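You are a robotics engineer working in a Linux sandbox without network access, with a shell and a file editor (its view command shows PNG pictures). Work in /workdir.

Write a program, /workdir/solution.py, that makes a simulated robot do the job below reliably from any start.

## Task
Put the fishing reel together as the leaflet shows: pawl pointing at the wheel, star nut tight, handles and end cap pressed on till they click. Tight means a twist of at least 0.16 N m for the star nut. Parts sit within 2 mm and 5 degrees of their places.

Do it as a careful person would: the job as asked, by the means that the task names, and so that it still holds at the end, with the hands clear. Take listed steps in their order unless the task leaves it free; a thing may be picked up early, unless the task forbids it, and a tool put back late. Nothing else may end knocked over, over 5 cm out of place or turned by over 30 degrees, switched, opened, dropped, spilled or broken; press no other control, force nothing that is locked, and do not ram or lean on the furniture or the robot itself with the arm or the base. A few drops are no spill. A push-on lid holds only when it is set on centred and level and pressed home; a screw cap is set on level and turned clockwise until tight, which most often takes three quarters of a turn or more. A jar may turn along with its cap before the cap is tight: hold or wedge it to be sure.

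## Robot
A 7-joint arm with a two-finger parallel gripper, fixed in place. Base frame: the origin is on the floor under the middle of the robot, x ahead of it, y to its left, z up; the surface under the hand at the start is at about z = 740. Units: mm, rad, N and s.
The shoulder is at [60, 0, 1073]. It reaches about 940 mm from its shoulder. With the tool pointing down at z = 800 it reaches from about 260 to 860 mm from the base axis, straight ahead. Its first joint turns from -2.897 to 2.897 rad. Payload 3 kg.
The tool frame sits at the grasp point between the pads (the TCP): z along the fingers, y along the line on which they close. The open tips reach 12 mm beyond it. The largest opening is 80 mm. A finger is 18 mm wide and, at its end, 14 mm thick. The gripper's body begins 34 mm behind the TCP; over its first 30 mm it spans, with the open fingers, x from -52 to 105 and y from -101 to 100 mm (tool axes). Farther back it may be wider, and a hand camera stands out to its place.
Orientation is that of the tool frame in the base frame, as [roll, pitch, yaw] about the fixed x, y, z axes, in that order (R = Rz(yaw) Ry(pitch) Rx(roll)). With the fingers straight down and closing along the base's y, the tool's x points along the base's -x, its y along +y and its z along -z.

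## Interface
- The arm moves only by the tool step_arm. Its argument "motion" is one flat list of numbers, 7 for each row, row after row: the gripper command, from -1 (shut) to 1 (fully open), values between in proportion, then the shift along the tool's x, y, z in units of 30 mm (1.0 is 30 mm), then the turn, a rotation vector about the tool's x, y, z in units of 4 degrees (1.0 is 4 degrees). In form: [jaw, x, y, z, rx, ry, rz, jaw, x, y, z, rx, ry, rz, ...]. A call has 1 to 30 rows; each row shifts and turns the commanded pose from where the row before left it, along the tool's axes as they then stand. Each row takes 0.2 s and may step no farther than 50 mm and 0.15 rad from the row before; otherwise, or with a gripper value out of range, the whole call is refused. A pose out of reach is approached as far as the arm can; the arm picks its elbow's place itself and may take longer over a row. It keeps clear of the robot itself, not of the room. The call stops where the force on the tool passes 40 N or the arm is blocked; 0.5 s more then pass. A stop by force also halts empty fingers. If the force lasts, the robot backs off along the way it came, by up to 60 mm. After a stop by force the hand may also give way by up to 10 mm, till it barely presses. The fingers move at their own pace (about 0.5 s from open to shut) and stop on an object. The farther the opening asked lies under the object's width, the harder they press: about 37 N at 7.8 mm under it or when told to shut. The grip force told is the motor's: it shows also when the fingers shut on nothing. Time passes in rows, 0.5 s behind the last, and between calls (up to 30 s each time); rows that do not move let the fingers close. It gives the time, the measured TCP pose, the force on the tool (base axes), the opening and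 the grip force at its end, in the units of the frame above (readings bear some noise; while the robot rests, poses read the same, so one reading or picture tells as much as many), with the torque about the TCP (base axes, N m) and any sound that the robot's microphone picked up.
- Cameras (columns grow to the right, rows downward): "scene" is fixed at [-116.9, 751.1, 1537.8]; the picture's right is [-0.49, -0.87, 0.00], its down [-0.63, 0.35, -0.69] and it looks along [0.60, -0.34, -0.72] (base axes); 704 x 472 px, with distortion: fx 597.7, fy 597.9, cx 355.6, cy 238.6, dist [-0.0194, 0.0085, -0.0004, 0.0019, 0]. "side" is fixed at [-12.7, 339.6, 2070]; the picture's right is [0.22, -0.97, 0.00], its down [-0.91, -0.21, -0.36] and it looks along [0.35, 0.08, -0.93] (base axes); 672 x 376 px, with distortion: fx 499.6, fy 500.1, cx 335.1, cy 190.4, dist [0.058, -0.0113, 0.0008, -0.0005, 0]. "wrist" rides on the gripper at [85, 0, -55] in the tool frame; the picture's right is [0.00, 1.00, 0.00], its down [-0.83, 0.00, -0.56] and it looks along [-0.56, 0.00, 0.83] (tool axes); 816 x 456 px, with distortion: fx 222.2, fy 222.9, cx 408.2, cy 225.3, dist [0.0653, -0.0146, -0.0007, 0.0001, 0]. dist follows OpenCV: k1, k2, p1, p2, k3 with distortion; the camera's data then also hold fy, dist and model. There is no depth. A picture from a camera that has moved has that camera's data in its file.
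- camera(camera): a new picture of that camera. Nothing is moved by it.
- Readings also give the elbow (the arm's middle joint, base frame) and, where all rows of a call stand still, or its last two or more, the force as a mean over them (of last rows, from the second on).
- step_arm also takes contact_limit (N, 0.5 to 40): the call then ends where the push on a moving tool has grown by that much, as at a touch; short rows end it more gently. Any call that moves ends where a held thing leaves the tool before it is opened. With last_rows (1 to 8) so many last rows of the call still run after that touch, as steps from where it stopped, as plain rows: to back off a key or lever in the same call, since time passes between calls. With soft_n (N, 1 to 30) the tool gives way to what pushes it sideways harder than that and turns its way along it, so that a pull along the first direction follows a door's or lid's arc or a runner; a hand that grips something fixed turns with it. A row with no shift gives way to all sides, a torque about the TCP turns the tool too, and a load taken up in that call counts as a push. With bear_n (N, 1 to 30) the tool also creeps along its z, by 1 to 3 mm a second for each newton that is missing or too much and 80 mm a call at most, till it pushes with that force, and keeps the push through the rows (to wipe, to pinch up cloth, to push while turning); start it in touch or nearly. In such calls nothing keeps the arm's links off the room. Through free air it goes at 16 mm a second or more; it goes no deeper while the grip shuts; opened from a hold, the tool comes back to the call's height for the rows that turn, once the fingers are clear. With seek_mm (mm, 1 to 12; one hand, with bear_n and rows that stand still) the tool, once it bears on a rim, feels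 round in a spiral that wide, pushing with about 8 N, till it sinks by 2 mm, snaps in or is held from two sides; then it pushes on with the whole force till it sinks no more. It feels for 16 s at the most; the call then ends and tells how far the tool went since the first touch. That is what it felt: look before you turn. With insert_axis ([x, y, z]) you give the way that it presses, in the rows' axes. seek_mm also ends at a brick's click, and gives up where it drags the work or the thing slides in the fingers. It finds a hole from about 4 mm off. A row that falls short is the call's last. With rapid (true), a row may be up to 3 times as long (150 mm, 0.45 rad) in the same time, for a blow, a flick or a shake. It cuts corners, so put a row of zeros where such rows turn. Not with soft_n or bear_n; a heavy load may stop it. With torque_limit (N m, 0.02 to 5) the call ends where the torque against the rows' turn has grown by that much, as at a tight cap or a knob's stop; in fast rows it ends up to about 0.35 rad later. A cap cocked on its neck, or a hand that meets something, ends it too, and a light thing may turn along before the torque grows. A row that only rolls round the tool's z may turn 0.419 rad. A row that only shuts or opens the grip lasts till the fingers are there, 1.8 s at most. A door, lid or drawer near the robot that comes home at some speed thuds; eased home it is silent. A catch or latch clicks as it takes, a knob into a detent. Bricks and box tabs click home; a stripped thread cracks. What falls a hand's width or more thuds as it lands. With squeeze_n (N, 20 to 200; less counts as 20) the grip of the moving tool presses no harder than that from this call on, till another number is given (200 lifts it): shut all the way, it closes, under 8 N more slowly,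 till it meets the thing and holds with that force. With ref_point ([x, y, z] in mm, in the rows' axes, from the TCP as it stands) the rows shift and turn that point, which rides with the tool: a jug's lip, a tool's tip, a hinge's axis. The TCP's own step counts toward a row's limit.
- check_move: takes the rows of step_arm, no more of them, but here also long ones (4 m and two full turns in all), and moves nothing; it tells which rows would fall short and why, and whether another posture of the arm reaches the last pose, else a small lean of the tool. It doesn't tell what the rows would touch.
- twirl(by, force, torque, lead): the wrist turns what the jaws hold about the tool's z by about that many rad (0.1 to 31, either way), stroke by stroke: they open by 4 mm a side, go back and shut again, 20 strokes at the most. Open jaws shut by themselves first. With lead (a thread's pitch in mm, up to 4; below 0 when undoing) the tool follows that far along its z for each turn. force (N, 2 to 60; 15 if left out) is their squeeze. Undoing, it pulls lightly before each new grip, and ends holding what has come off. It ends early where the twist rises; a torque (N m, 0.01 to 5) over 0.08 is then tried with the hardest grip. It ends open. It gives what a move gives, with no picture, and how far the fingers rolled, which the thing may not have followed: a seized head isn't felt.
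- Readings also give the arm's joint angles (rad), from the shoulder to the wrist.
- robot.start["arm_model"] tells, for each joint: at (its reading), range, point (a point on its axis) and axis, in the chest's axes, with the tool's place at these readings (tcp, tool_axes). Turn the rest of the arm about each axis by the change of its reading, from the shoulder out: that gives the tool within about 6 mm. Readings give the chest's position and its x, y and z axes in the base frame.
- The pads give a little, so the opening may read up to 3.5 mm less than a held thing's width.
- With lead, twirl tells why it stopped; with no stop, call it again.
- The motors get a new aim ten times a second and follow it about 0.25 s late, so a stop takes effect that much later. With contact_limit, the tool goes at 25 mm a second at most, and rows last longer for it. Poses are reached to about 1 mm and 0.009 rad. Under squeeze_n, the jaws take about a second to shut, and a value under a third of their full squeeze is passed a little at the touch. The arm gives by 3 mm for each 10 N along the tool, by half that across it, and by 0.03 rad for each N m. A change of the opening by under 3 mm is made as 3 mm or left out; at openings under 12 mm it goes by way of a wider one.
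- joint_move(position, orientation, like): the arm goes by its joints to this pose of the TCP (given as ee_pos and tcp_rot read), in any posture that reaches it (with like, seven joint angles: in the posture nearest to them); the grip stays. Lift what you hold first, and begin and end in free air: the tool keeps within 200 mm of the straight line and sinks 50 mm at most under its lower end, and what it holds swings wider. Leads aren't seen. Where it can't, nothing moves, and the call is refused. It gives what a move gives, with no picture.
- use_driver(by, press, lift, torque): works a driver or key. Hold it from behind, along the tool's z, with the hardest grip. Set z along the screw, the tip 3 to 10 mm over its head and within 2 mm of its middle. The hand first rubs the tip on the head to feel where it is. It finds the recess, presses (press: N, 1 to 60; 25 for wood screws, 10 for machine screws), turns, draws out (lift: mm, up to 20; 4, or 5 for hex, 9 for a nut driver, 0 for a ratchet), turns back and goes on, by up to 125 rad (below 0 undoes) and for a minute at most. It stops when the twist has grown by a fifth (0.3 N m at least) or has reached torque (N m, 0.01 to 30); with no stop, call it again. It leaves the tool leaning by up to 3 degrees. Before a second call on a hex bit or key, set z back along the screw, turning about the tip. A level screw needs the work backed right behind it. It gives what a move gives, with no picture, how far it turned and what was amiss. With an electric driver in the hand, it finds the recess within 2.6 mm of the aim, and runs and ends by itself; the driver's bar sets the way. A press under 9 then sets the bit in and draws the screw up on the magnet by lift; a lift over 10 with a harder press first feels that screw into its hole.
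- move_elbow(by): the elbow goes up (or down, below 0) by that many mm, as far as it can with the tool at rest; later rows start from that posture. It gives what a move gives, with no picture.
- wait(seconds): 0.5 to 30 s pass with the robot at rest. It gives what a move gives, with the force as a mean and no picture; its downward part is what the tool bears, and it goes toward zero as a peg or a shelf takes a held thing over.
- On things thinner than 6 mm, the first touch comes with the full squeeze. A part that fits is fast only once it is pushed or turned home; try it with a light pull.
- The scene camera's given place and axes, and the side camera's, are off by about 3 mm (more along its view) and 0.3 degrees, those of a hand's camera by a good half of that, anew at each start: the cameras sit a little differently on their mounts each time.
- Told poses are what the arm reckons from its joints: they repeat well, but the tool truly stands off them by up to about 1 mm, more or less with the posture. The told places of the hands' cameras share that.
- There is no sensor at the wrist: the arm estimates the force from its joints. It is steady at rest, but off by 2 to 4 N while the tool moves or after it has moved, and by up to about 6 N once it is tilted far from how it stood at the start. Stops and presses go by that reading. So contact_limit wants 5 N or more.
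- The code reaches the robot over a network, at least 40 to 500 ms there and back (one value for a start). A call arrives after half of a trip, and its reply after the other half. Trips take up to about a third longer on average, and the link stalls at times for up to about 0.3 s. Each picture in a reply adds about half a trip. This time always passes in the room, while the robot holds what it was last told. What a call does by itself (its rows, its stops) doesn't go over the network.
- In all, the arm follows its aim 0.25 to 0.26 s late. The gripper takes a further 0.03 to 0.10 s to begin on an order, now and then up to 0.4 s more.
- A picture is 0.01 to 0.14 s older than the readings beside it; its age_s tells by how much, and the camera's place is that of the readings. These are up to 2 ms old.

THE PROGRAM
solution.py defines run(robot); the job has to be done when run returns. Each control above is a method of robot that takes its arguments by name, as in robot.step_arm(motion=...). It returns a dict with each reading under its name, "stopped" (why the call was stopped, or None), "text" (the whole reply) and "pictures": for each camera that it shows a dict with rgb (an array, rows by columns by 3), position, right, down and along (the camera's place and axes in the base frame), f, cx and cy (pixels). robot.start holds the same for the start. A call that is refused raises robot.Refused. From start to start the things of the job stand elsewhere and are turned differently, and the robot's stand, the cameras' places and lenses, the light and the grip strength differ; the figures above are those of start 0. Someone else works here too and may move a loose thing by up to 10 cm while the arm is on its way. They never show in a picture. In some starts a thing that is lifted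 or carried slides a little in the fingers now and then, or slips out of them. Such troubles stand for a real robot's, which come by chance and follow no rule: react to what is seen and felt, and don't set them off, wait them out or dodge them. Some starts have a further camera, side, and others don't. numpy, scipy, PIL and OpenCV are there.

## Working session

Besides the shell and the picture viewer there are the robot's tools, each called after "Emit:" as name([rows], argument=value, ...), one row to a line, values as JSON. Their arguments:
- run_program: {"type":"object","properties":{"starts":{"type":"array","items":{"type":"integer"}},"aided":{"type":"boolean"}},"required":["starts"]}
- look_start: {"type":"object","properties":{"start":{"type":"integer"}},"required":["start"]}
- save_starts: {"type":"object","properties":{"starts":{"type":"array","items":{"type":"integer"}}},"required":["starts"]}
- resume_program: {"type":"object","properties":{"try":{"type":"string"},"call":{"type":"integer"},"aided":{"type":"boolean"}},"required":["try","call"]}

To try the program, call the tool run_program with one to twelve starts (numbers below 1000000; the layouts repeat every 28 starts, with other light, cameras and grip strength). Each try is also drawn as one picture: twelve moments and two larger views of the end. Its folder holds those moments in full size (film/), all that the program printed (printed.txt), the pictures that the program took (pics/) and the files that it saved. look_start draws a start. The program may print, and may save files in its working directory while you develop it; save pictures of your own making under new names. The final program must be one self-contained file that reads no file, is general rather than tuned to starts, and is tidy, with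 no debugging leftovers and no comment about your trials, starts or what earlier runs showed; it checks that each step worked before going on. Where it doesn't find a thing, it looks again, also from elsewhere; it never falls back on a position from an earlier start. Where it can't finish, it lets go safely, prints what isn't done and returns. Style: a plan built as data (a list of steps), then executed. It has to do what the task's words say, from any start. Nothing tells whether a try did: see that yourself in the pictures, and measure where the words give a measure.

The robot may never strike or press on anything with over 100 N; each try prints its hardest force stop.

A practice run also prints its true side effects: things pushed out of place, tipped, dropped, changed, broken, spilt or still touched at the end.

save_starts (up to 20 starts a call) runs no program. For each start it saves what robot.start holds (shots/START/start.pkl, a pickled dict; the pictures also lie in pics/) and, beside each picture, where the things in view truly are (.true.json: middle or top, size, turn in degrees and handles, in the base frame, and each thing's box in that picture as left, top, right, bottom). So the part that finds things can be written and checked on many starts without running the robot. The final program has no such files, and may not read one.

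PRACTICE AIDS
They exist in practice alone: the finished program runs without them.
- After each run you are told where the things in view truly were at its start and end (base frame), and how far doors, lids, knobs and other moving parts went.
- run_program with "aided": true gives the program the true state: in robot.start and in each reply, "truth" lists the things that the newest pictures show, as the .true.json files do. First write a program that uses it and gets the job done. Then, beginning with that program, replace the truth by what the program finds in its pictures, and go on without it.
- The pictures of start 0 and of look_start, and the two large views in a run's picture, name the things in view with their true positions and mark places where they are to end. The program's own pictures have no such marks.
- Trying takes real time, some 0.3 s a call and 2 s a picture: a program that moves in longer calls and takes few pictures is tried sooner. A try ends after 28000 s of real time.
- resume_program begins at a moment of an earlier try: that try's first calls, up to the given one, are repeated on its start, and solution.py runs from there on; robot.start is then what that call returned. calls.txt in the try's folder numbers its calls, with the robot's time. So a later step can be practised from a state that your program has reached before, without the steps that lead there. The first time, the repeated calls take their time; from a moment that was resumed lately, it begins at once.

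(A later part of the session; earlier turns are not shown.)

Emit:
run_program(starts=[108,109,111,112,117,118], aided=true)

```text
start 108: the program ran to its end; ended at 1833 s after 573 calls; force stops 10, the hardest at 66 N; side effects: rl knob0 is still touched; picture: runs/042_start108/film.png
truly, at the start (base frame, mm): toothed click wheel middle [530.0, -358.0, 745.0], turned -96.0 degrees; ball bearing middle [658.0, -318.0, 759.0], turned -135.0 degrees; wooden spool middle [299.0, -682.0, 763.0], turned -9.0 degrees; ball bearing middle [587.0, -389.0, 759.0], turned -135.0 degrees; leather drag washer middle [631.0, -366.0, 757.0], turned -138.0 degrees; black drag collar middle [284.0, -325.0, 744.0], turned -141.0 degrees; red pawl middle [400.0, -317.0, 746.0], turned 118.0 degrees; star nut middle [520.0, -198.0, 746.0], turned -71.0 degrees; brass end cap middle [203.0, -364.0, 749.0], turned 126.0 degrees; cream handle middle [154.0, -448.0, 751.0], turned 96.0 degrees; cream handle middle [110.0, -581.0, 751.0], turned -11.0 degrees
truly, at the end (base frame, mm): toothed click wheel middle [530.0, -358.0, 745.0], turned -96.0 degrees; ball bearing middle [658.0, -318.0, 759.0], turned -135.0 degrees; wooden spool middle [298.0, -683.0, 763.0], turned -9.0 degrees; ball bearing middle [588.0, -385.0, 759.0], turned -134.0 degrees; leather drag washer middle [631.0, -366.0, 757.0], turned -138.0 degrees; black drag collar middle [284.0, -325.0, 744.0], turned -141.0 degrees; red pawl middle [400.0, -317.0, 746.0], turned 118.0 degrees; star nut middle [520.0, -198.0, 746.0], turned -71.0 degrees; brass end cap middle [317.0, -601.0, 750.0], turned 124.0 degrees; cream handle middle [508.0, -418.0, 858.0], turned 135.0 degrees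; cream handle middle [110.0, -581.0, 751.0], turned -11.0 degrees; reel leaflet middle [624.0, -660.0, 873.0], turned -135.0 degrees
); SPY.wait(seconds=2)
                                                                                                                          ~~~~~~~~^^^^
  File "solution.py", line 1851, in new
    if before: before(self, *a)
               ~~~~~~^^^^^^^^^^
  File "solution.py", line 1875, in <lambda>
    hook(Arm, 'grip', None, lambda s, w: s.load and log('  release', s.held.place - JOB.bench.post(PLAN[STEP[0]])))
                                                                                    ~~~~~~~~~~~~~~^^^^^^^^^^^^^^^
  File "solution.py", line 880, in post
    return apply(self.on_reel(self.spool_step).pose, HANDLE_PINS[step.post])
                 ~~~~~~~~~~~~^^^^^^^^^^^^^^^^^
  File "solution.py", line 813, in on_reel
    return Thing(step.part.shape, self.base.pose @ self.mounted[step])
                 ^^^^^^^^^
AttributeError: 'NoneType' object has no attribute 'part'

clock 1832.4 real 2305 cpu 814

start 109: the program ran to its end; ended at 5250 s after 1988 calls; force stops 14, the hardest at 51 N; side effects: rl knob1 is still touched; picture: runs/042_start109/film.png
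truly, at the start (base frame, mm): toothed click wheel middle [611.0, 124.0, 745.0], turned -95.0 degrees; ball bearing middle [690.0, 240.0, 759.0], turned -90.0 degrees; wooden spool middle [698.0, -227.0, 763.0], turned -175.0 degrees; ball bearing middle [690.0, 140.0, 759.0], turned -90.0 degrees; leather drag washer middle [690.0, 190.0, 757.0], turned -90.0 degrees; black drag collar middle [650.0, 341.0, 744.0], turned 88.0 degrees; red pawl middle [490.0, -15.0, 746.0], turned -68.0 degrees; star nut middle [369.0, 224.0, 746.0], turned -47.0 degrees; brass end cap middle [476.0, -138.0, 749.0], turned 139.0 degrees; cream handle middle [403.0, -134.0, 751.0], turned -40.0 degrees; cream handle middle [427.0, -275.0, 751.0], turned -170.0 degrees
truly, at the end (base frame, mm): toothed click wheel middle [613.0, 122.0, 745.0], turned -95.0 degrees; ball bearing middle [690.0, 240.0, 759.0], turned -90.0 degrees; wooden spool middle [627.0, -283.0, 763.0], turned -172.0 degrees; ball bearing middle [690.0, 140.0, 759.0], turned -90.0 degrees; leather drag washer middle [592.0, 129.0, 754.0], turned -117.0 degrees; black drag collar middle [650.0, 341.0, 744.0], turned 88.0 degrees; red pawl middle [490.0, -15.0, 746.0], turned -68.0 degrees; star nut middle [369.0, 224.0, 746.0], turned -47.0 degrees; brass end cap middle [545.0, -315.0, 749.0], turned 101.0 degrees; cream handle middle [403.0, -134.0, 751.0], turned -40.0 degrees; cream handle middle [682.0, -119.0, 863.0], turned 179.0 degrees; reel leaflet middle [893.0, -46.0, 873.0], turned -90.0 degrees
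); SPY.wait(seconds=2)
                                                                                                                          ~~~~~~~~^^^^
  File "solution.py", line 1851, in new
    if before: before(self, *a)
               ~~~~~~^^^^^^^^^^
  File "solution.py", line 1875, in <lambda>
    hook(Arm, 'grip', None, lambda s, w: s.load and log('  release', s.held.place - JOB.bench.post(PLAN[STEP[0]])))
                                                                                    ~~~~~~~~~~~~~~^^^^^^^^^^^^^^^
  File "solution.py", line 880, in post
    return apply(self.on_reel(self.spool_step).pose, HANDLE_PINS[step.post])
                 ~~~~~~~~~~~~^^^^^^^^^^^^^^^^^
  File "solution.py", line 813, in on_reel
    return Thing(step.part.shape, self.base.pose @ self.mounted[step])
                 ^^^^^^^^^
AttributeError: 'NoneType' object has no attribute 'part'

clock 5249.7 real 6364 cpu 2895

start 111: the program ran to its end; ended at 1039 s after 409 calls; force stops 0; side effects: rl knob1 is still touched; picture: runs/042_start111/film.png
truly, at the start (base frame, mm): toothed click wheel middle [645.0, 200.0, 745.0], turned 18.0 degrees; ball bearing middle [740.0, 240.0, 759.0], turned -90.0 degrees; wooden spool middle [747.0, -220.0, 763.0], turned 58.0 degrees; ball bearing middle [740.0, 140.0, 759.0], turned -90.0 degrees; leather drag washer middle [740.0, 190.0, 757.0], turned -90.0 degrees; black drag collar middle [437.0, 178.0, 744.0], turned 38.0 degrees; red pawl middle [506.0, 68.0, 746.0], turned 111.0 degrees; star nut middle [646.0, 119.0, 746.0], turned 0.0 degrees; brass end cap middle [574.0, -88.0, 749.0], turned -52.0 degrees; cream handle middle [561.0, -232.0, 751.0], turned 12.0 degrees; cream handle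 middle [493.0, -254.0, 751.0], turned -177.0 degrees
truly, at the end (base frame, mm): toothed click wheel middle [645.0, 200.0, 745.0], turned 18.0 degrees; ball bearing middle [740.0, 240.0, 759.0], turned -90.0 degrees; wooden spool middle [743.0, -220.0, 763.0], turned 60.0 degrees; ball bearing middle [740.0, 140.0, 759.0], turned -90.0 degrees; leather drag washer middle [740.0, 190.0, 757.0], turned -90.0 degrees; black drag collar middle [437.0, 178.0, 744.0], turned 38.0 degrees; red pawl middle [506.0, 68.0, 746.0], turned 111.0 degrees; star nut middle [646.0, 119.0, 746.0], turned 0.0 degrees; brass end cap middle [857.0, -174.0, 749.0], turned -99.0 degrees; cream handle middle [561.0, -232.0, 751.0], turned 12.0 degrees; cream handle middle [604.0, -41.0, 881.0], turned 179.0 degrees; reel leaflet middle [964.0, -13.0, 873.0], turned -90.0 degrees
); SPY.wait(seconds=2)
                                                                                                                          ~~~~~~~~^^^^
  File "solution.py", line 1851, in new
    if before: before(self, *a)
               ~~~~~~^^^^^^^^^^
  File "solution.py", line 1875, in <lambda>
    hook(Arm, 'grip', None, lambda s, w: s.load and log('  release', s.held.place - JOB.bench.post(PLAN[STEP[0]])))
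                                                                                    ~~~~~~~~~~~~~~^^^^^^^^^^^^^^^
  File "solution.py", line 880, in post
    return apply(self.on_reel(self.spool_step).pose, HANDLE_PINS[step.post])
                 ~~~~~~~~~~~~^^^^^^^^^^^^^^^^^
  File "solution.py", line 813, in on_reel
    return Thing(step.part.shape, self.base.pose @ self.mounted[step])
                 ^^^^^^^^^
AttributeError: 'NoneType' object has no attribute 'part'

clock 1038.9 real 1304 cpu 364

start 112: the program ran to its end; ended at 650 s after 232 calls; force stops 0; side effects: rl knob1 is still touched; picture: runs/042_start112/film.png
truly, at the start (base frame, mm): toothed click wheel middle [344.0, 559.0, 745.0], turned 113.0 degrees; ball bearing middle [354.0, 764.0, 759.0], turned -45.0 degrees; wooden spool middle [682.0, 403.0, 763.0], turned -46.0 degrees; ball bearing middle [424.0, 693.0, 759.0], turned -45.0 degrees; leather drag washer middle [393.0, 733.0, 757.0], turned -39.0 degrees; black drag collar middle [328.0, 401.0, 744.0], turned -135.0 degrees; red pawl middle [312.0, 633.0, 746.0], turned -130.0 degrees; star nut middle [196.0, 414.0, 746.0], turned 111.0 degrees; brass end cap middle [496.0, 296.0, 749.0], turned -105.0 degrees; cream handle middle [615.0, 274.0, 751.0], turned 30.0 degrees; cream handle middle [453.0, 210.0, 751.0], turned 105.0 degrees
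truly, at the end (base frame, mm): toothed click wheel middle [344.0, 559.0, 745.0], turned 113.0 degrees; ball bearing middle [354.0, 764.0, 759.0], turned -45.0 degrees; wooden spool middle [682.0, 403.0, 763.0], turned -46.0 degrees; ball bearing middle [424.0, 693.0, 759.0], turned -45.0 degrees; leather drag washer middle [393.0, 733.0, 757.0], turned -39.0 degrees; black drag collar middle [328.0, 401.0, 744.0], turned -135.0 degrees; red pawl middle [312.0, 633.0, 746.0], turned -130.0 degrees; star nut middle [196.0, 414.0, 746.0], turned 111.0 degrees; brass end cap middle [447.0, 345.0, 749.0], turned -30.0 degrees; cream handle middle [615.0, 274.0, 751.0], turned 30.0 degrees; cream handle middle [481.0, 449.0, 863.0], turned -39.0 degrees; reel leaflet middle [674.0, 707.0, 873.0], turned -49.0 degrees
); SPY.wait(seconds=2)
                                                                                                                          ~~~~~~~~^^^^
  File "solution.py", line 1851, in new
    if before: before(self, *a)
               ~~~~~~^^^^^^^^^^
  File "solution.py", line 1875, in <lambda>
    hook(Arm, 'grip', None, lambda s, w: s.load and log('  release', s.held.place - JOB.bench.post(PLAN[STEP[0]])))
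                                                                                    ~~~~~~~~~~~~~~^^^^^^^^^^^^^^^
  File "solution.py", line 880, in post
    return apply(self.on_reel(self.spool_step).pose, HANDLE_PINS[step.post])
                 ~~~~~~~~~~~~^^^^^^^^^^^^^^^^^
  File "solution.py", line 813, in on_reel
    return Thing(step.part.shape, self.base.pose @ self.mounted[step])
                 ^^^^^^^^^
AttributeError: 'NoneType' object has no attribute 'part'

clock 650.1 real 854 cpu 220

start 117: the program ran to its end; ended at 1286 s after 481 calls; force stops 8, the hardest at 68 N; side effects: rl knob1 is still touched; picture: runs/042_start117/film.png
truly, at the start (base frame, mm): toothed click wheel middle [712.0, 249.0, 745.0], turned -58.0 degrees; ball bearing middle [790.0, 390.0, 759.0], turned -90.0 degrees; wooden spool middle [783.0, -123.0, 763.0], turned -175.0 degrees; ball bearing middle [790.0, 290.0, 759.0], turned -90.0 degrees; leather drag washer middle [790.0, 340.0, 757.0], turned -90.0 degrees; black drag collar middle [610.0, 175.0, 744.0], turned 147.0 degrees; red pawl middle [577.0, 258.0, 746.0], turned -164.0 degrees; star nut middle [617.0, 316.0, 746.0], turned -18.0 degrees; brass end cap middle [583.0, -6.0, 749.0], turned 164.0 degrees; cream handle middle [627.0, -19.0, 751.0], turned -106.0 degrees; cream handle middle [479.0, -52.0, 751.0], turned -136.0 degrees
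truly, at the end (base frame, mm): toothed click wheel middle [716.0, 252.0, 745.0], turned -48.0 degrees; ball bearing middle [827.0, 382.0, 749.0], turned -177.0 degrees; wooden spool middle [783.0, -123.0, 763.0], turned -175.0 degrees; ball bearing middle [790.0, 290.0, 759.0], turned -90.0 degrees; leather drag washer middle [790.0, 340.0, 757.0], turned -90.0 degrees; black drag collar middle [611.0, 175.0, 744.0], turned 148.0 degrees; red pawl middle [577.0, 258.0, 746.0], turned -164.0 degrees; star nut middle [616.0, 316.0, 746.0], turned -18.0 degrees; brass end cap middle [543.0, 100.0, 749.0], turned 90.0 degrees; cream handle middle [631.0, -22.0, 751.0], turned -28.0 degrees; cream handle middle [469.0, 172.0, 752.0], turned 80.0 degrees
 in set_down
    self.let_go(26, opening)
    ~~~~~~~~~~~^^^^^^^^^^^^^
  File "solution.py", line 1539, in let_go
    arm.grip(opening)
    ~~~~~~~~^^^^^^^^^
  File "solution.py", line 1851, in new
    if before: before(self, *a)
               ~~~~~~^^^^^^^^^^
  File "solution.py", line 1875, in <lambda>
    hook(Arm, 'grip', None, lambda s, w: s.load and log('  release', s.held.place - JOB.bench.post(PLAN[STEP[0]])))
                                                                                    ~~~~~~~~~~~~~~^^^^^^^^^^^^^^^
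  File "solution.py", line 880, in post
    return apply(self.on_reel(self.spool_step).pose, HANDLE_PINS[step.post])
                 ~~~~~~~~~~~~^^^^^^^^^^^^^^^^^
  File "solution.py", line 813, in on_reel
    return Thing(step.part.shape, self.base.pose @ self.mounted[step])
                 ^^^^^^^^^
AttributeError: 'NoneType' object has no attribute 'part'

clock 1286.1 real 1831 cpu 653

start 118: the program ran to its end; ended at 1479 s after 521 calls; force stops 1, the hardest at 40 N; side effects: rl knob0 is still touched; picture: runs/042_start118/film.png
truly, at the start (base frame, mm): toothed click wheel middle [420.0, 573.0, 745.0], turned 75.0 degrees; ball bearing middle [424.0, 693.0, 759.0], turned -45.0 degrees; wooden spool middle [725.0, 328.0, 763.0], turned 126.0 degrees; ball bearing middle [495.0, 622.0, 759.0], turned -45.0 degrees; leather drag washer middle [473.0, 663.0, 757.0], turned -43.0 degrees; black drag collar middle [341.0, 625.0, 744.0], turned 9.0 degrees; red pawl middle [432.0, 289.0, 746.0], turned -110.0 degrees; star nut middle [291.0, 416.0, 746.0], turned 5.0 degrees; brass end cap middle [507.0, 359.0, 749.0], turned 166.0 degrees; cream handle middle [553.0, 188.0, 751.0], turned -106.0 degrees; cream handle middle [615.0, 211.0, 751.0], turned 96.0 degrees
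truly, at the end (base frame, mm): toothed click wheel middle [420.0, 573.0, 745.0], turned 75.0 degrees; ball bearing middle [424.0, 693.0, 759.0], turned -45.0 degrees; wooden spool middle [725.0, 328.0, 763.0], turned 126.0 degrees; ball bearing middle [495.0, 622.0, 759.0], turned -45.0 degrees; leather drag washer middle [473.0, 663.0, 757.0], turned -43.0 degrees; black drag collar middle [341.0, 625.0, 744.0], turned 9.0 degrees; red pawl middle [432.0, 289.0, 746.0], turned -110.0 degrees; star nut middle [291.0, 416.0, 746.0], turned 5.0 degrees; brass end cap middle [396.0, 395.0, 749.0], turned -62.0 degrees; cream handle middle [490.0, 453.0, 858.0], turned -135.0 degrees; cream handle middle [615.0, 211.0, 751.0], turned 96.0 degrees; reel leaflet middle [809.0, 612.0, 873.0], turned -44.0 degrees
); SPY.wait(seconds=2)
                                                                                                                          ~~~~~~~~^^^^
  File "solution.py", line 1851, in new
    if before: before(self, *a)
               ~~~~~~^^^^^^^^^^
  File "solution.py", line 1875, in <lambda>
    hook(Arm, 'grip', None, lambda s, w: s.load and log('  release', s.held.place - JOB.bench.post(PLAN[STEP[0]])))
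                                                                                    ~~~~~~~~~~~~~~^^^^^^^^^^^^^^^
  File "solution.py", line 880, in post
    return apply(self.on_reel(self.spool_step).pose, HANDLE_PINS[step.post])
                 ~~~~~~~~~~~~^^^^^^^^^^^^^^^^^
  File "solution.py", line 813, in on_reel
    return Thing(step.part.shape, self.base.pose @ self.mounted[step])
                 ^^^^^^^^^
AttributeError: 'NoneType' object has no attribute 'part'

clock 1479.2 real 1862 cpu 588
```

```bash
cd /workdir && ls runs | tail -12 && wc -l src/*.py && cat dev/debug.py && cat dev/xdrop.py && cat dev/lg.sh
```

```text
038_start118
039_start108
039_start109
039_start111
040_start109
041_start109
042_start108
042_start109
042_start111
042_start112
042_start117
042_start118
  200 src/a_head.py
  226 src/b_models.py
  220 src/c_vision.py
  154 src/d_arm.py
  279 src/e_bench.py
  218 src/f_moves.py
  505 src/g_job.py
 1802 total


# ======== development wrapper
import pickle, time, traceback
np.set_printoptions(precision=1, suppress=True, linewidth=200)
_run = run
REC = []
class Spy:
    def __init__(s, r): s.seen = []; s.r, s.start, s.Refused, s.truth, s.n, s.pics, s.clock = r, r.start, r.Refused, [], 0, 0, 0
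    def __getattr__(s, name):
        def call(**kw):
            out = getattr(s.r, name)(**kw); s.n += 1
            if name == 'camera':
                s.pics += 1; s.truth = out.get('truth') or []; s.seen += [t for t in s.truth if not any(t['centre'] == u['centre'] for u in s.seen)]
            if 'clock' in out: s.clock = out['clock']
            if name == 'check_move':
                if 'every row is in reach' not in out['text']: log('  check:', out['text'][:160].replace('\n', ' '))
            elif name != 'camera':
                heard = [l for l in out['text'].split('\n') if l.startswith('heard') or 'out of reach' in l]
                if out['stopped'] or heard or name == 'twirl' or np.linalg.norm(out['contact_force']) > 9:
                    log('  ', name[:5], np.array(out['ee_pos']), 'F', np.array(out['contact_force']), 'w', out['gripper_width'], (out['stopped'] or '').replace("the force on the tool changed by as much as was asked; the commanded pose now lies on the row's line, as far along as the tool got", 'TOUCH').split(';')[0][:110], heard or '', out.get('fingers rolled', ''))
            return out
        return call
def log(*a):
    with open('log.txt', 'a') as f: print(f'{SPY.n:3d} p{SPY.pics} {SPY.clock:.0f}s', *a, file=f)
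def versus(kind, thing):
    if thing is None: return 'None'
    key = kind.name.split()[-1]
    c = apply(thing.pose, [6.5 if kind is PAWL else 0, 0, {SPOOL: 47}.get(kind, kind.height) / 2])
    T = [t for t in SPY.truth if t['name'].endswith(key)]
    out = f'{c} lean {lean_of(thing.pose):.0f}'
    if T:
        t = min(T, key=lambda t: np.linalg.norm(t['centre'] - c))
        out += f" ERR {c - t['centre']} tilt {t['tilt']}"
        if lean_of(thing.pose) > 60: out += f" dyaw {wrap(heading(thing.pose[:3, 2]) - t['yaw'] - 180):.0f}"
        elif kind.period: out += f" dyaw {wrap(thing.yaw - t['yaw'] - 180, kind.period):.1f} yaw {wrap(t['yaw'] + 180 - JOB.bench.base.yaw, kind.period):.0f}"
    return out
def kind_of(thing): return next(k for k in PARTS if k.shape is thing.shape)
def state():
    b, a = JOB.bench, JOB.arm
    P = lambda t: None if t is None else t.pose.copy()
    return dict(pic=SPY.pics, call=SPY.n, base=P(b.base), rack=P(b.rack), leaflet=P(b.leaflet), outline=b.table_outline, loose={k.name: [P(t) for t in v] for k, v in b.loose.items()},
                mounted={PLAN.index(k): v for k, v in b.mounted.items()}, load=a.load and (kind_of(a.load).name, P(a.load)), reading={k: v for k, v in a.reading.items() if k != 'pictures'},
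                opening=a.opening, shift=JOB.eye.shift, tone=JOB.eye.table_tone, truth=SPY.truth, step=STEP[0], home=[PLAN.index(k) for k in b.home], fallen=[k.name for k in b.fallen], fits=JOB.eye.base_fits)
STEP = [None]
def hook(cls, name, after=None, before=None):
    old = getattr(cls, name)
    def new(self, *a, **k):
        if before: before(self, *a)
        out = old(self, *a, **k)
        if after: after(self, out, *a)
        return out
    setattr(cls, name, new)
def rec(tag, **k):
    REC.append(dict(tag=tag, **state(), **k)); pickle.dump(REC, open('rec.pkl', 'wb'))
FITS = []
_fit = fit
def fit(*a, **k):
    out = _fit(*a, **k); FITS.append(out[1]); return out
def _step(s, step): STEP[0] = PLAN.index(step); log('STEP', STEP[0], step); rec('step')
hook(Job, 'perform', before=_step)
hook(Eye, 'look', lambda s, out: rec('look'))
hook(Job, 'survey', lambda s, out: log('survey base', s.bench.base.place, round(s.bench.base.yaw, 1), 'leaflet', apply(np.linalg.inv(s.bench.base.pose), s.bench.leaflet.place), {k.name[-6:]: len(v) for k, v in s.bench.loose.items()}, 'cam', s.eye.shift))
hook(Eye, 'measure', lambda s, out, kind, *a: log('  measure', kind.name, len(a[1]), round(out[0], 2), versus(kind, out[1])))
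hook(Eye, 'measure_load', lambda s, out, v: log('  load', np.round(FITS[-2:], 2).tolist(), s.arm.load.place, versus(kind_of(s.arm.load), s.arm.held)), lambda s, v: log('  load prior', s.arm.load.place))
hook(Eye, 'refit_base', lambda s, out, *a: log('  base', s.bench.base.place, round(s.bench.base.yaw, 1)))
hook(Eye, 'refit_spool', lambda s, out, *a: log('  spool', np.round(FITS[-2:], 2), [float(round(heading(p[:, 0]), 1)) for k, p in s.bench.mounted.items() if k.part is SPOOL], [round(wrap(t['yaw'] - s.bench.base.yaw - 90, 180) + 90) for t in SPY.truth if t['name'].endswith('spool') and s.bench.spool_step]))
hook(Eye, 'inspect', lambda s, out, step, v: log('  inspect', round(FITS[-1], 2), out and round(out.place[2] - 740 - step.seat, 1), versus(step.part, out)))
for _n in ('grasp', 'mounting', 'pressing', 'parking', 'dragging', 'tipping', 'viewing', 'pinch'):
    hook(Planner, _n, lambda s, out, *a, _n=_n: log('  plan', _n, out, a[2:] if _n == 'grasp' else ''))
hook(Job, 'press', lambda s, out, *a: log('  pressed', round(out, 1)))
hook(Arm, 'seek', None, lambda s: log('  seek from', s.held.place - JOB.bench.post(PLAN[STEP[0]])))
hook(Arm, 'grip', None, lambda s, w: s.load and log('  release', s.held.place - JOB.bench.post(PLAN[STEP[0]])))
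hook(Job, 'take', lambda s, out, *a: log('  took w', s.arm.width))
hook(Job, 'sight', lambda s, out, kinds, *a: log('  sight', {k.name: [t.place.round().tolist() for t in s.bench.loose[k]] for k in kinds} if len(kinds) == 1 else {k.name[-6:]: [int(min([np.hypot(*(k.middle(t) - u['centre'])[:2]) for u in SPY.seen if u['name'].endswith(k.name[-3:])], default=-1)) for t in s.bench.loose[k]] for k in kinds}))
def _init(s, out, r):
    global JOB
    JOB = s
hook(Job, '__init__', _init)
_print = print
def print(*a, **k):
    if 'file' not in k: log('PRINT', *a)
    if 'file' in k or len(PRINTS) < 6 or a[0].startswith(('Not done', 'The reel')): _print(*a, **k)
    if 'file' not in k: PRINTS.append(a)
PRINTS = []
def run(robot):
    global SPY
    SPY = Spy(robot); t = time.time()
    try: _run(SPY)
    except Exception: _print(traceback.format_exc()[-900:])
    _print('clock', SPY.clock, 'real', round(time.time() - t), 'cpu', round(time.process_time()))
def drops(j,kinds,seed):
    arm,b,pl=j.arm,j.bench,j.planner; rng=np.random.default_rng(seed); ok=[]
    def true(k): SPY.camera(camera='wrist'); return [(t['centre'],t['tilt']) for t in SPY.truth if t['name'].endswith(k.name.split()[-1])]
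    for i,k in enumerate(kinds):
        step=[s for s in PLAN if s.part is k][0]; STEP[0]=PLAN.index(step); log('STEP',i,k.name); good=False; t0=SPY.clock; n=0
        for n in range(ATTEMPTS):
            try:
                j.searches=0
                if arm.load: j.lay_down()
                j.fetch(k)
                spot=b.base.place-170*towards_yaw(b.base.yaw)+UP*150
                pl.travel(pl.holding_at(spot,b.base.yaw+(0 if abs(pl.upright_tilt())<35 else 90)))
                T=min(true(k),key=lambda t:np.linalg.norm(t[0]-spot)); good=T[1]<14 and np.linalg.norm(T[0]-k.middle(arm.held))<7; break
            except Setback as e:
                log('PRINT',e)
                if isinstance(e,Slip): b.dropped(e.kind,e.place)
        ok.append(f'{k.name[-4:]}:{"ok" if good else "BAD"}/{n}/{SPY.clock-t0:.0f}s')
        if not arm.load: continue
        last=i+1==len(kinds) or kinds[i+1] is not k
        try:
            if last:
                j.lay_down(); continue
            side=rng.integers(3); u=rng.uniform(-80,60); d=rng.uniform(-8,25); x,y=[(-85-d,u),(u,-85-d),(u,85+d)][side]
            pl.travel(np.r_[apply(b.base.pose,(x,y,rng.uniform(110,150))),b.base.yaw,rng.uniform(-25,25)]); place=arm.held.place; arm.grip(50); SPY.wait(seconds=2)
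            b.dropped(k,place); log('DROPPED',true(k))
        except Setback as e:
            log('PRINT',e)
            if isinstance(e,Slip): b.dropped(e.kind,e.place)
    _print(' '.join(ok))
#!/bin/bash
# lg.sh RUN FROMSTEP TOSTEP
awk -v a="$2" -v b="$3" '/ STEP /{s=$5} (s>=a && s<=b) || (a<0 && s==""){print}' /workdir/runs/$1/log.txt | grep -v "${4:-load prior\|took}" | sed 's/stopped in row//; s/step_ //; s/np.float64//; s/  */ /g; s/it sank and bears again, or is held from two sides/SANK/' | cut -c1-${W:-140}
```

```bash
cd /workdir && cat src/g_job.py
```

```text
# ---------------------------------------------------------------- the job

@dataclass(eq=False)
class Step:
    """Set a part on a post and finish it. seat: the height of its foot over the table when it is home.
    lead_in: how far down the post it goes without a firm push. facing: its yaw on the base, where that matters."""
    part: Kind
    post: str
    seat: float
    finish: str
    lead_in: float
    facing: float = None

    def __str__(self):
        return f'{self.part.name} on the {self.post}'


PLAN = [
    Step(WHEEL, 'spindle', 40, 'slide', lead_in=35),
    Step(PAWL, 'pawl pin', 35.5, 'point', lead_in=6, facing=90),
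    Step(BEARING, 'spindle', 50, 'push', lead_in=2.5),
    Step(SPOOL, 'spindle', 54, 'slide', lead_in=65, facing=90),
    Step(BEARING, 'spindle', 95, 'push', lead_in=2.5),
    Step(WASHER, 'spindle', 103, 'slide', lead_in=30),
    Step(COLLAR, 'spindle', 107, 'slide', lead_in=26),
    Step(NUT, 'spindle', 116, 'tighten', lead_in=10),
    Step(HANDLE, 'right pin', 84, 'crank', lead_in=10),
    Step(HANDLE, 'left pin', 84, 'crank', lead_in=10),
    Step(CAP, 'spindle', 131, 'click', lead_in=2.5),
]

# Rounds of outlooks over the table: (radius, bearing from the reel's, the tool's yaw from that bearing, tilt).
BEHIND = [(740, 15, -75, -15), (740, -15, 75, -15)]
OUTLOOKS = [
    [(470, -24, 0, -15), (470, 0, 0, -15), (470, 24, 0, -15)],
    [(620, 22, -60, -15), (600, 0, 0, -25), (620, -22, 60, -15)],
    [(420, -45, 0, -30), (410, 0, 0, -30), (420, 45, 0, -30)],
    BEHIND,
]
OUTLOOK_HEIGHT = 290.0
# Where a hole is sought, one try after the other, along the line of sight: the camera is least sure of that.
NUDGES = (0.0, 3.5, -3.5, 0.0)
ATTEMPTS = 8
SEAT_DOUBT = 3.5    # how far above its seat a part that is home may be seen or felt
NUT_TORQUE, NUT_PITCH = 0.3, 1.5


class Job:
    def __init__(self, robot):
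        self.arm, self.bench = Arm(robot), Bench()
        self.eye, self.planner = Eye(self.arm, self.bench), Planner(self.arm, self.bench)
        self.searches = 0

    def needed(self, pose, purpose):
        if pose is None:
            raise Setback(f'no pose for {purpose} is in reach')
        return pose

    # ---- finding things

    def outlook(self, bearing, radius, turn=0, yaw=0, tilt=-15):
        place = radius * towards_yaw(bearing + turn) + UP * (TABLE_TOP + OUTLOOK_HEIGHT)
        return np.r_[place, bearing + turn + yaw, tilt]

    def look_round(self, bearing, outlooks):
        """Pictures from those of the outlooks that are in reach. Till the table is known, the hand swings round high over it."""
        arm, views = self.arm, []
        for outlook in outlooks:
            pose = self.outlook(bearing, *outlook)
            swing = np.linspace(heading(arm.place), heading(pose), int(abs(heading(pose) - heading(arm.place)) / 50) + 2)
            route = self.planner.route(pose) if self.bench.leaflet else [*(self.outlook(via, 470) for via in swing[1:-1]), pose]
            if route and arm.can_follow(route):
                arm.follow(route)
                views.append(self.eye.look())
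        return views or [self.eye.look()], 700 * towards_yaw(bearing)

    def calibrate(self):
        """Calibrates the camera on the open fingers, if need be against another background."""
        self.arm.grip(80)
        for turn in (-20, 40, -20):
            if self.eye.calibrate():
                return
            self.look_round(heading(self.arm.place) + turn, OUTLOOKS[0][1:2])
        raise Setback('the fingers are not seen')

    def find_base(self, bearing):
        for turn in (0, -35, 35, 70, -70):
            views, middle = self.look_round(bearing + turn, OUTLOOKS[0][1:2])
            base = Chart(views, middle, 700).find_base()
            if base:
                return base
        raise Setback('the reel base is not seen')

    def survey(self):
        """Finds the base, the rack and the leaflet, and sights the parts."""
        bench = self.bench
        self.calibrate()
        bearing = heading(self.find_base(heading(self.arm.place)).place)
        for outlooks in OUTLOOKS[:3]:
            views, middle = self.look_round(bearing, outlooks)
            if self.eye.find_fixtures(views, middle):
                on_rack = [(LIKELY, kind, Thing(kind.shape, ridge)) for kind, ridge in zip((BEARING, WASHER, BEARING), bench.ridges())]
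                return self.sight(PARTS, views + self.look_round(bearing, BEHIND)[0], middle, on_rack)
        raise Setback('the base, the rack or the leaflet is not seen')

    def sight(self, kinds, views, middle, hints=()):
        """Notes where parts of these kinds seem to lie: first as many as are missing, then a spare sighting of each.
        Every sighting is checked from close by before it is used."""
        bench, chart = self.bench, self.eye.chart(views, middle, 600)
        sightings = [(score, kind, thing) for kind in kinds for score, thing in chart.find(kind, 4) if bench.is_free(kind, thing)]
        for kind in kinds:
            bench.loose[kind] = []
        for spare, (score, kind, thing) in itertools.product((0, 1), sorted([*sightings, *hints], key=lambda sighting: -sighting[0])):
            taken = any(old.shape.gap(old.pose, kind.middle(thing)[None]) < 4 for other in kinds for old in bench.loose[other])
            if not taken and len(bench.loose[kind]) < bench.missing(kind) + spare * (score > SURE or len(kinds) == 1):
                bench.loose[kind].append(thing)

    def next_guess(self, kind):
        """Where to look for a part next. Without a sighting, the table is looked over again, each time from elsewhere."""
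        bench = self.bench
        while not bench.loose[kind]:
            self.searches += 1
            if self.searches > 2 * len(OUTLOOKS):
                raise Setback(f'no {kind.name} is seen')
            self.sight([kind], *self.look_round(heading(bench.base.place), OUTLOOKS[self.searches % len(OUTLOOKS)]))
            if kind in (BEARING, WASHER) and not bench.loose[kind]:
                bench.loose[kind].append(Thing(kind.shape, bench.ridges()[1]))
        return bench.loose[kind][0]

    # ---- taking and laying down

    def fetch(self, kind):
        """Ends with a part of this kind held so that it can be mounted."""
        arm, planner, measured, views = self.arm, self.planner, None, []
        for _ in range(24):
            thing = self.next_guess(kind)
            arm.opening = kind.width + PLAY
            grasp = planner.grasp(kind, thing, True)
            mountable = grasp is not None
            grasp = grasp if mountable else planner.grasp(kind, thing, False)
            if thing is measured and grasp is None:
                self.free(kind, thing)
            elif thing is measured and (len(views) > 3 or np.abs(arm.pose - lifted(grasp, HOVER)).max() < 9):
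                self.take(kind, thing, grasp)
                if mountable:
                    return
                self.lay_down()
            else:
                views = views if thing is measured else []
                outlook = planner.viewing(kind.middle(thing)) if grasp is None else lifted(grasp, HOVER)
                measured = self.examine(kind, thing, outlook, views)
        raise Setback(f'no {kind.name} could be taken')

    def examine(self, kind, guess, outlook, views):
        """Replaces a guess by the part that is seen there from the outlook, if there is one. A part that has fallen may
        lie in any way: it is judged by all the views of it, and by one from another side where the first leaves doubt."""
        bench, score, thing = self.bench, 0.0, guess
        while outlook is not None:
            self.planner.travel(outlook)
            views.append(self.eye.look())
            score, thing = self.eye.locate(kind, thing, views if kind in bench.fallen else views[-1:])
            doubtful = kind in bench.fallen and len(views) == 1 and LIKELY - 0.05 < score < CERTAIN
            outlook = self.planner.viewing(kind.middle(thing)) if doubtful else None
        bench.loose[kind].remove(guess)
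        if score < CREDIBLE:
            return None
        bench.note(kind, thing)
        return thing

    def free(self, kind, thing):
        """Tips or shifts a part that cannot be taken by its sides as it lies."""
        tipping = kind.is_on_edge(thing) and self.planner.tipping(kind, thing)
        if tipping:
            return self.tip_over(kind, thing, *tipping)
        pinch = self.planner.pinch(kind, thing)
        if pinch is None:
            return self.drag(kind, thing)
        self.take(kind, thing, pinch, self.planner.span(thing, pinch))
        return self.lay_down()

    def drag(self, kind, thing):
        """Draws a hemmed-in part into the open, with the fingertips on its top."""
        arm, planner = self.arm, self.planner
        arm.opening = 0.0
        dragging = planner.dragging(kind, thing)
        if dragging is None:
            self.bench.loose[kind].remove(thing)
        pose, way = self.needed(dragging, f'freeing the {kind.name}')
        planner.travel(lifted(pose, 8))
        arm.settle(lifted(pose, 6))
        arm.shift(-9 * UP, stride=1, contact_limit=LIGHT_TOUCH)
        arm.draw(way)
        arm.shift(UP * 30)
        self.bench.loose[kind][0] = Thing(kind.shape, frame(way) @ thing.pose)

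    def tip_over(self, kind, thing, grasp, brink):
        """Lets a part that stands on its side tip flat off the rack's edge."""
        self.take(kind, thing, grasp, kind.height)
        self.set_down(brink, kind.height + 2 * PLAY)

    def take(self, kind, thing, grasp, span=None):
        """Closes the fingers on a part and lifts it. For a thin one they first feel their way right down.
        span: its width between the pads, if it is not taken by its sides."""
        arm, width = self.arm, span or kind.width
        least = min(kind.width, kind.height) if span else width
        arm.opening = width + PLAY
        self.planner.travel(lifted(grasp, HOVER))
        self.planner.failed_grasps.append(grasp)
        arm.follow([lifted(grasp, 22)], stride=20)
        if not arm.shift(grasp[:3] - arm.place, stride=5, contact_limit=10) and arm.place[2] > grasp[2] + 2.5:
            raise Setback(f'the fingers landed on something beside the {kind.name}')
        arm.settle(grasp, within=0.8)
        if grasp[2] > apply(thing.pose, UP * kind.hold)[2] + 1.5 and not span:
            arm.shift(-5 * UP, stride=1, contact_limit=LIGHT_TOUCH)
        if not arm.grip(0) or not least - 5 < arm.width < width + 3:
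            arm.grip(width + PLAY)
            raise Setback(f'the fingers did not close on the {kind.name}')
        self.planner.failed_grasps.clear()
        pose = np.linalg.inv(arm.tool) @ thing.pose
        if not span:
            squared = Rotation.align_vectors([pose[:3, 2] * [1, 0, 1]], [pose[:3, 2]])[0].as_matrix()
            pose[:3, :3], pose[1, 3] = squared @ pose[:3, :3], 0
        arm.load = Thing(kind.shape, pose)
        self.bench.taken(kind, thing)
        arm.shift(UP * 20, stride=10)

    def lay_down(self):
        arm = self.arm
        self.set_down(self.needed(self.planner.parking(), f'laying the {arm.kind.name} down'), max(arm.kind.width, arm.width) + PLAY)

    def set_down(self, pose, opening):
        self.planner.travel(lifted(pose, 22))
        self.arm.settle(lifted(pose, 22), within=0.6)
        self.let_go(26, opening)

    def let_go(self, depth, opening):
        """Lowers the held part till it touches, by that depth at most, and leaves it there."""
        arm = self.arm
        arm.shift(-depth * UP, stride=2, contact_limit=LIGHT_TOUCH)
        self.bench.note(arm.kind, arm.held)
        arm.grip(opening)
        arm.shift(UP * 30)

    def make_room(self, step):
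        """Shifts the parts that the step's part would shut in once it is mounted."""
        bench = self.bench
        seated = Thing(step.part.shape, frame(bench.seat(step), bench.base.yaw + step.facing))
        for kind in dict.fromkeys(later.part for later in PLAN[PLAN.index(step) + 1:]):
            for thing in [thing for thing in bench.loose[kind] if np.linalg.norm(thing.place - bench.base.place) < 200]:
                bench.mount(step, seated)
                shut_in = self.planner.grasp(kind, thing, True) is None and self.planner.grasp(kind, thing, False) is None
                bench.unmount(step)
                if shut_in:
                    bench.loose[kind].sort(key=lambda other: other is not thing)
                    self.fetch(kind)
                    self.lay_down()

    # ---- mounting

    def line_up(self, step):
        """Holds the part upright over its post and measures both; gives the tool's yaw for setting it on."""
        arm, bench, planner = self.arm, self.bench, self.planner
        for _ in range(3):
            yaw = self.needed(planner.mounting(step), f'setting the {step}')[3]
            planner.travel(planner.holding_at(bench.post(step) + 22 * UP, yaw))
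            view = self.eye.look()
            if not self.eye.measure_load(view) or lean_of(arm.held.pose) > 25:
                break
            self.eye.refit_base(view)
            if lean_of(arm.held.pose) < 5:
                return yaw
        raise Setback('the part has swung round between the fingers')

    def set_on(self, step):
        """Lowers the held part onto its post and lets it go: once it is round the post, or will not lift off it again."""
        arm, bench, planner = self.arm, self.bench, self.planner
        for nudge in NUDGES:
            if step.post in HANDLE_PINS:
                self.measure_spool()
            yaw = self.line_up(step)
            arm.settle(planner.holding_at(bench.post(step) + nudge * towards_yaw(yaw) + 5 * UP, yaw))
            self.thread(step, planner.lowest(step, planner.holding_at(bench.seat(step) - 2 * UP, yaw))[2])
            if arm.snapped or self.is_threaded(step) or not self.lift_off(step):
                bench.mount(step, arm.held)
                arm.grip(step.part.width + PLAY)
                arm.shift(UP * 35)
                return
        raise Setback('the part does not go on')

    def thread(self, step, lowest):
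        """Lets the held part down gently, to that height of the tool at most. Where it lands, the hole is felt for.
        A part that the post stops cannot be above it, whatever was measured."""
        arm = self.arm
        arm.snapped = False
        if arm.shift(-11 * UP, stride=1, contact_limit=LIGHT_TOUCH):
            arm.shift((lowest - arm.place[2]) * UP, stride=2.5, contact_limit=LIGHT_TOUCH)
        arm.load.pose[:3, 3] += np.clip(self.sunk(step), -2.5, 0) * UP @ arm.tool[:3, :3]
        caught = self.sunk(step) < step.lead_in and arm.seek()
        if (caught or self.sunk(step) > 1.8) and self.sunk(step) < 6:
            arm.shift(-10 * UP, stride=1, contact_limit=2.5 * LIGHT_TOUCH)

    def is_threaded(self, step):
        """Whether the held part has gone down round its post, and not beside it."""
        if self.sunk(step) < min(step.lead_in, 10):
            return False
        seen = self.eye.measure_load(self.eye.look())
        held = self.arm.held
        return seen and lean_of(held.pose) < 14 and np.linalg.norm((held.place - self.bench.post(step))[:2]) < 6

    def lift_off(self, step):
        """Raises the held part over its post again; tells whether it came."""
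        return self.arm.shift(UP * (self.sunk(step) + 15), stride=3, contact_limit=FIRM_PUSH - 7)

    def sunk(self, step):
        """How far down its post the held part is."""
        return self.bench.post(step)[2] - self.arm.held.place[2]

    def inspect(self, step):
        """How far the step's part is above its seat."""
        thing = self.eye.inspect(step, self.eye.look()) or self.look_at_post(step)
        if thing is None:
            raise Setback('the part is not on its post')
        return thing.place[2] - self.bench.seat(step)[2]

    def look_at(self, spot):
        if not self.arm.load:
            self.arm.opening = 60.0
        self.planner.travel(self.needed(self.planner.viewing(spot + UP), 'looking at the reel'))
        return self.eye.look()

    def look_at_post(self, step):
        if step.post in HANDLE_PINS:
            self.measure_spool()
        return self.eye.inspect(step, self.look_at(self.bench.post(step)))

    def measure_spool(self):
        """How far the spool is turned from its place. It is looked at from one side after the other, till two measurements agree."""
        bench = self.bench
        for _ in range(4):
            before = bench.turn_of(bench.spool_step, 180)
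            view = self.look_at(apply(bench.base.pose, SPINDLE_TOP))
            self.eye.refit_base(view)
            if self.eye.refit_spool(view) and abs(bench.turn_of(bench.spool_step, 180) - before) < 1.5:
                break
        return bench.turn_of(bench.spool_step, 180)

    def press(self, step, height, beyond=3.0):
        """Pushes the part's top down to a height with the fingertips, and on till it snaps or bears a firm push,
        but no farther than so much beyond. Gives how far above that height they stopped."""
        arm, bench = self.arm, self.bench
        pose = self.needed(self.planner.pressing(step, height), f'pressing the {step}')
        above = lifted(pose, max(bench.post(step)[2], bench.on_reel(step).place[2] + step.part.height) + 7 - height)
        self.planner.travel(above)
        arm.settle(above, within=0.6)
        rest = arm.force[2]
        arm.shift(pose[:3] - arm.place, stride=3, contact_limit=FIRM_PUSH - 7)
        for _ in range(80):
            enough = FIRM_PUSH if arm.place[2] > pose[2] + 0.5 else FIRM_PUSH - 6
            if arm.snapped or arm.force[2] - rest > enough or arm.place[2] < pose[2] - beyond or not arm.shift(-2 * UP):
                break
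        short = arm.place[2] - pose[2]
        arm.shift((above[2] - arm.place[2] + 30) * UP)
        return short

    def slide(self, step):
        """Sees that the part has slid home by itself, and pushes it there if it has not."""
        if self.inspect(step) > SEAT_DOUBT:
            self.push(step)

    def push(self, step):
        """Pushes the part down to its seat and feels that it is there."""
        home = self.bench.seat(step)[2] + step.part.height
        under_palm = self.bench.post(step)[2] - PALM_ROOM - 12
        above_seat = self.inspect(step)
        self.arm.opening = ASTRIDE if step.post == 'spindle' else 0.0
        if step.post == 'spindle' and home < under_palm < home + above_seat - 15:
            self.press(step, under_palm, beyond=-13)
        short = self.press(step, home)
        if short > SEAT_DOUBT or (short < -2 and self.inspect(step) > SEAT_DOUBT):
            raise Setback('the part does not go down to its seat')

    def point(self, step):
        """Turns the part on its pin till it faces the right way. What one turn falls short by is added to the next."""
        arm, bench, lost = self.arm, self.bench, 0.0
        self.slide(step)
        for good_enough in (2.5, 2.5, 2.5, 3, 3.5, 4, 4):
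            facing, miss = bench.base.yaw + step.facing, -bench.turn_of(step, 360)
            if abs(miss) < good_enough:
                return
            yaw = arm.yaws_at(bench.seat(step), [facing - np.clip(miss, -20, 20)])[0]
            grasp = np.r_[bench.seat(step) + UP * step.part.hold, yaw, step.part.tilts[1]]
            arm.opening = step.part.width + 2 * PLAY
            self.planner.travel(lifted(grasp, 25))
            arm.settle(grasp)
            arm.grip(0)
            arm.follow([arm.pose + [0, 0, 0, np.clip(miss + lost, -35, 35), 0]])
            arm.grip(step.part.width + PLAY)
            arm.shift(UP * 35)
            self.inspect(step)
            if abs(miss) < 15:
                lost = np.clip(lost - bench.turn_of(step, 360), -8, 8)
        raise Setback('the part does not point the right way')

    def tighten(self, step):
        """Turns the nut down its thread till it bears the twist."""
        arm, bench = self.arm, self.bench
        self.inspect(step)
        nut = bench.on_reel(step)
        yaw = bench.base.yaw + wrap(nut.yaw - bench.base.yaw, step.part.period)
        grasp = np.r_[bench.post(step)[:2], nut.place[2] + step.part.hold, yaw, 0]
        arm.opening = step.part.width + PLAY
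        self.planner.travel(lifted(grasp, 25))
        arm.settle(grasp)
        tight = any('rose to the torque' in arm.twirl(by=4 * np.pi, force=15, torque=NUT_TORQUE, lead=NUT_PITCH) for _ in range(5))
        arm.shift(UP * 40)
        if not tight or self.inspect(step) > SEAT_DOUBT:
            raise Setback('the nut is not tight')

    def click(self, step):
        """Presses the part on till it is heard to click, and feels and sees that it is there."""
        self.inspect(step)
        self.arm.opening = 0.0
        short = self.press(step, self.bench.seat(step)[2] + step.part.height)
        self.inspect(step)
        if short > SEAT_DOUBT or not self.arm.snapped:
            raise Setback('the part has not clicked home')

    def crank(self, step):
        """Clicks a handle on, and by it turns the spool back where that has crept round."""
        arm, bench = self.arm, self.bench
        self.click(step)
        bench.seated(step)
        for _ in range(4):
            turn = self.measure_spool()
            if abs(turn) < 2.5:
                return
            arm.opening = step.part.width + PLAY
            spot = bench.seat(step) + UP * step.part.hold
            options = [(0, np.r_[spot, yaw, 0]) for yaw in arm.yaws_at(spot, range(0, 360, 15))]
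            grasp = self.needed(self.planner.roomiest(options, arm.opening, bench.cloud(step), spot[2] - 12), 'turning the spool')
            self.planner.travel(lifted(grasp, 30))
            arm.settle(grasp)
            arm.grip(0)
            arm.follow([np.r_[apply(frame(bench.base.place, back), arm.place - bench.base.place), grasp[3:]]
                        for back in np.linspace(0, -turn, int(abs(turn) / 4) + 2)[1:]], stride=2)
            arm.grip(step.part.width + PLAY)
            arm.shift(UP * 45)
        raise Setback('the spool does not stay turned as the leaflet shows')

    # ---- carrying the plan out

    def perform(self, step):
        """Carries out one step. stray: a part that has left the hand, and the place near which it must be."""
        arm, bench, stray = self.arm, self.bench, None
        arm.snapped = False
        for _ in range(ATTEMPTS):
            self.searches = 0
            try:
                if arm.load:
                    self.lay_down()
                if not (stray and self.look_at_post(step)):
                    if stray:
                        bench.dropped(*stray)
                    stray = None
                    if step.part is SPOOL:
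                        self.make_room(step)
                    self.fetch(step.part)
                    self.set_on(step)
                    stray = step.part, bench.post(step)
                getattr(self, step.finish)(step)
                return bench.seated(step)
            except Setback as setback:
                print(f'{step}: {setback}')
                if isinstance(setback, Slip):
                    stray = setback.kind, setback.place
        raise Setback(f'gave up after {ATTEMPTS} attempts')

    def withdraw(self):
        """Lays down what is still held, on a free spot or else right where it is, and takes the hand away."""
        arm = self.arm
        for attempt in range(ATTEMPTS):
            try:
                if arm.load and attempt < ATTEMPTS // 2:
                    self.lay_down()
                elif arm.load:
                    self.let_go(arm.held.heights[0] - TABLE_TOP + 4, arm.kind.width + PLAY)
                if self.bench.base:
                    self.planner.travel(self.outlook(heading(self.bench.base.place), 470))
                return
            except Setback as setback:
                print(f'withdrawing: {setback}')


def run(robot):
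    job, steps = Job(robot), list(PLAN)
    try:
        job.survey()
        while steps:
            job.perform(steps[0])
            steps.pop(0)
    except Exception as trouble:
        print(f'Stopped: {trouble!r}')
    job.withdraw()
    print('Not done: ' + ', '.join(map(str, steps)) if steps else 'The reel is put together.')
```

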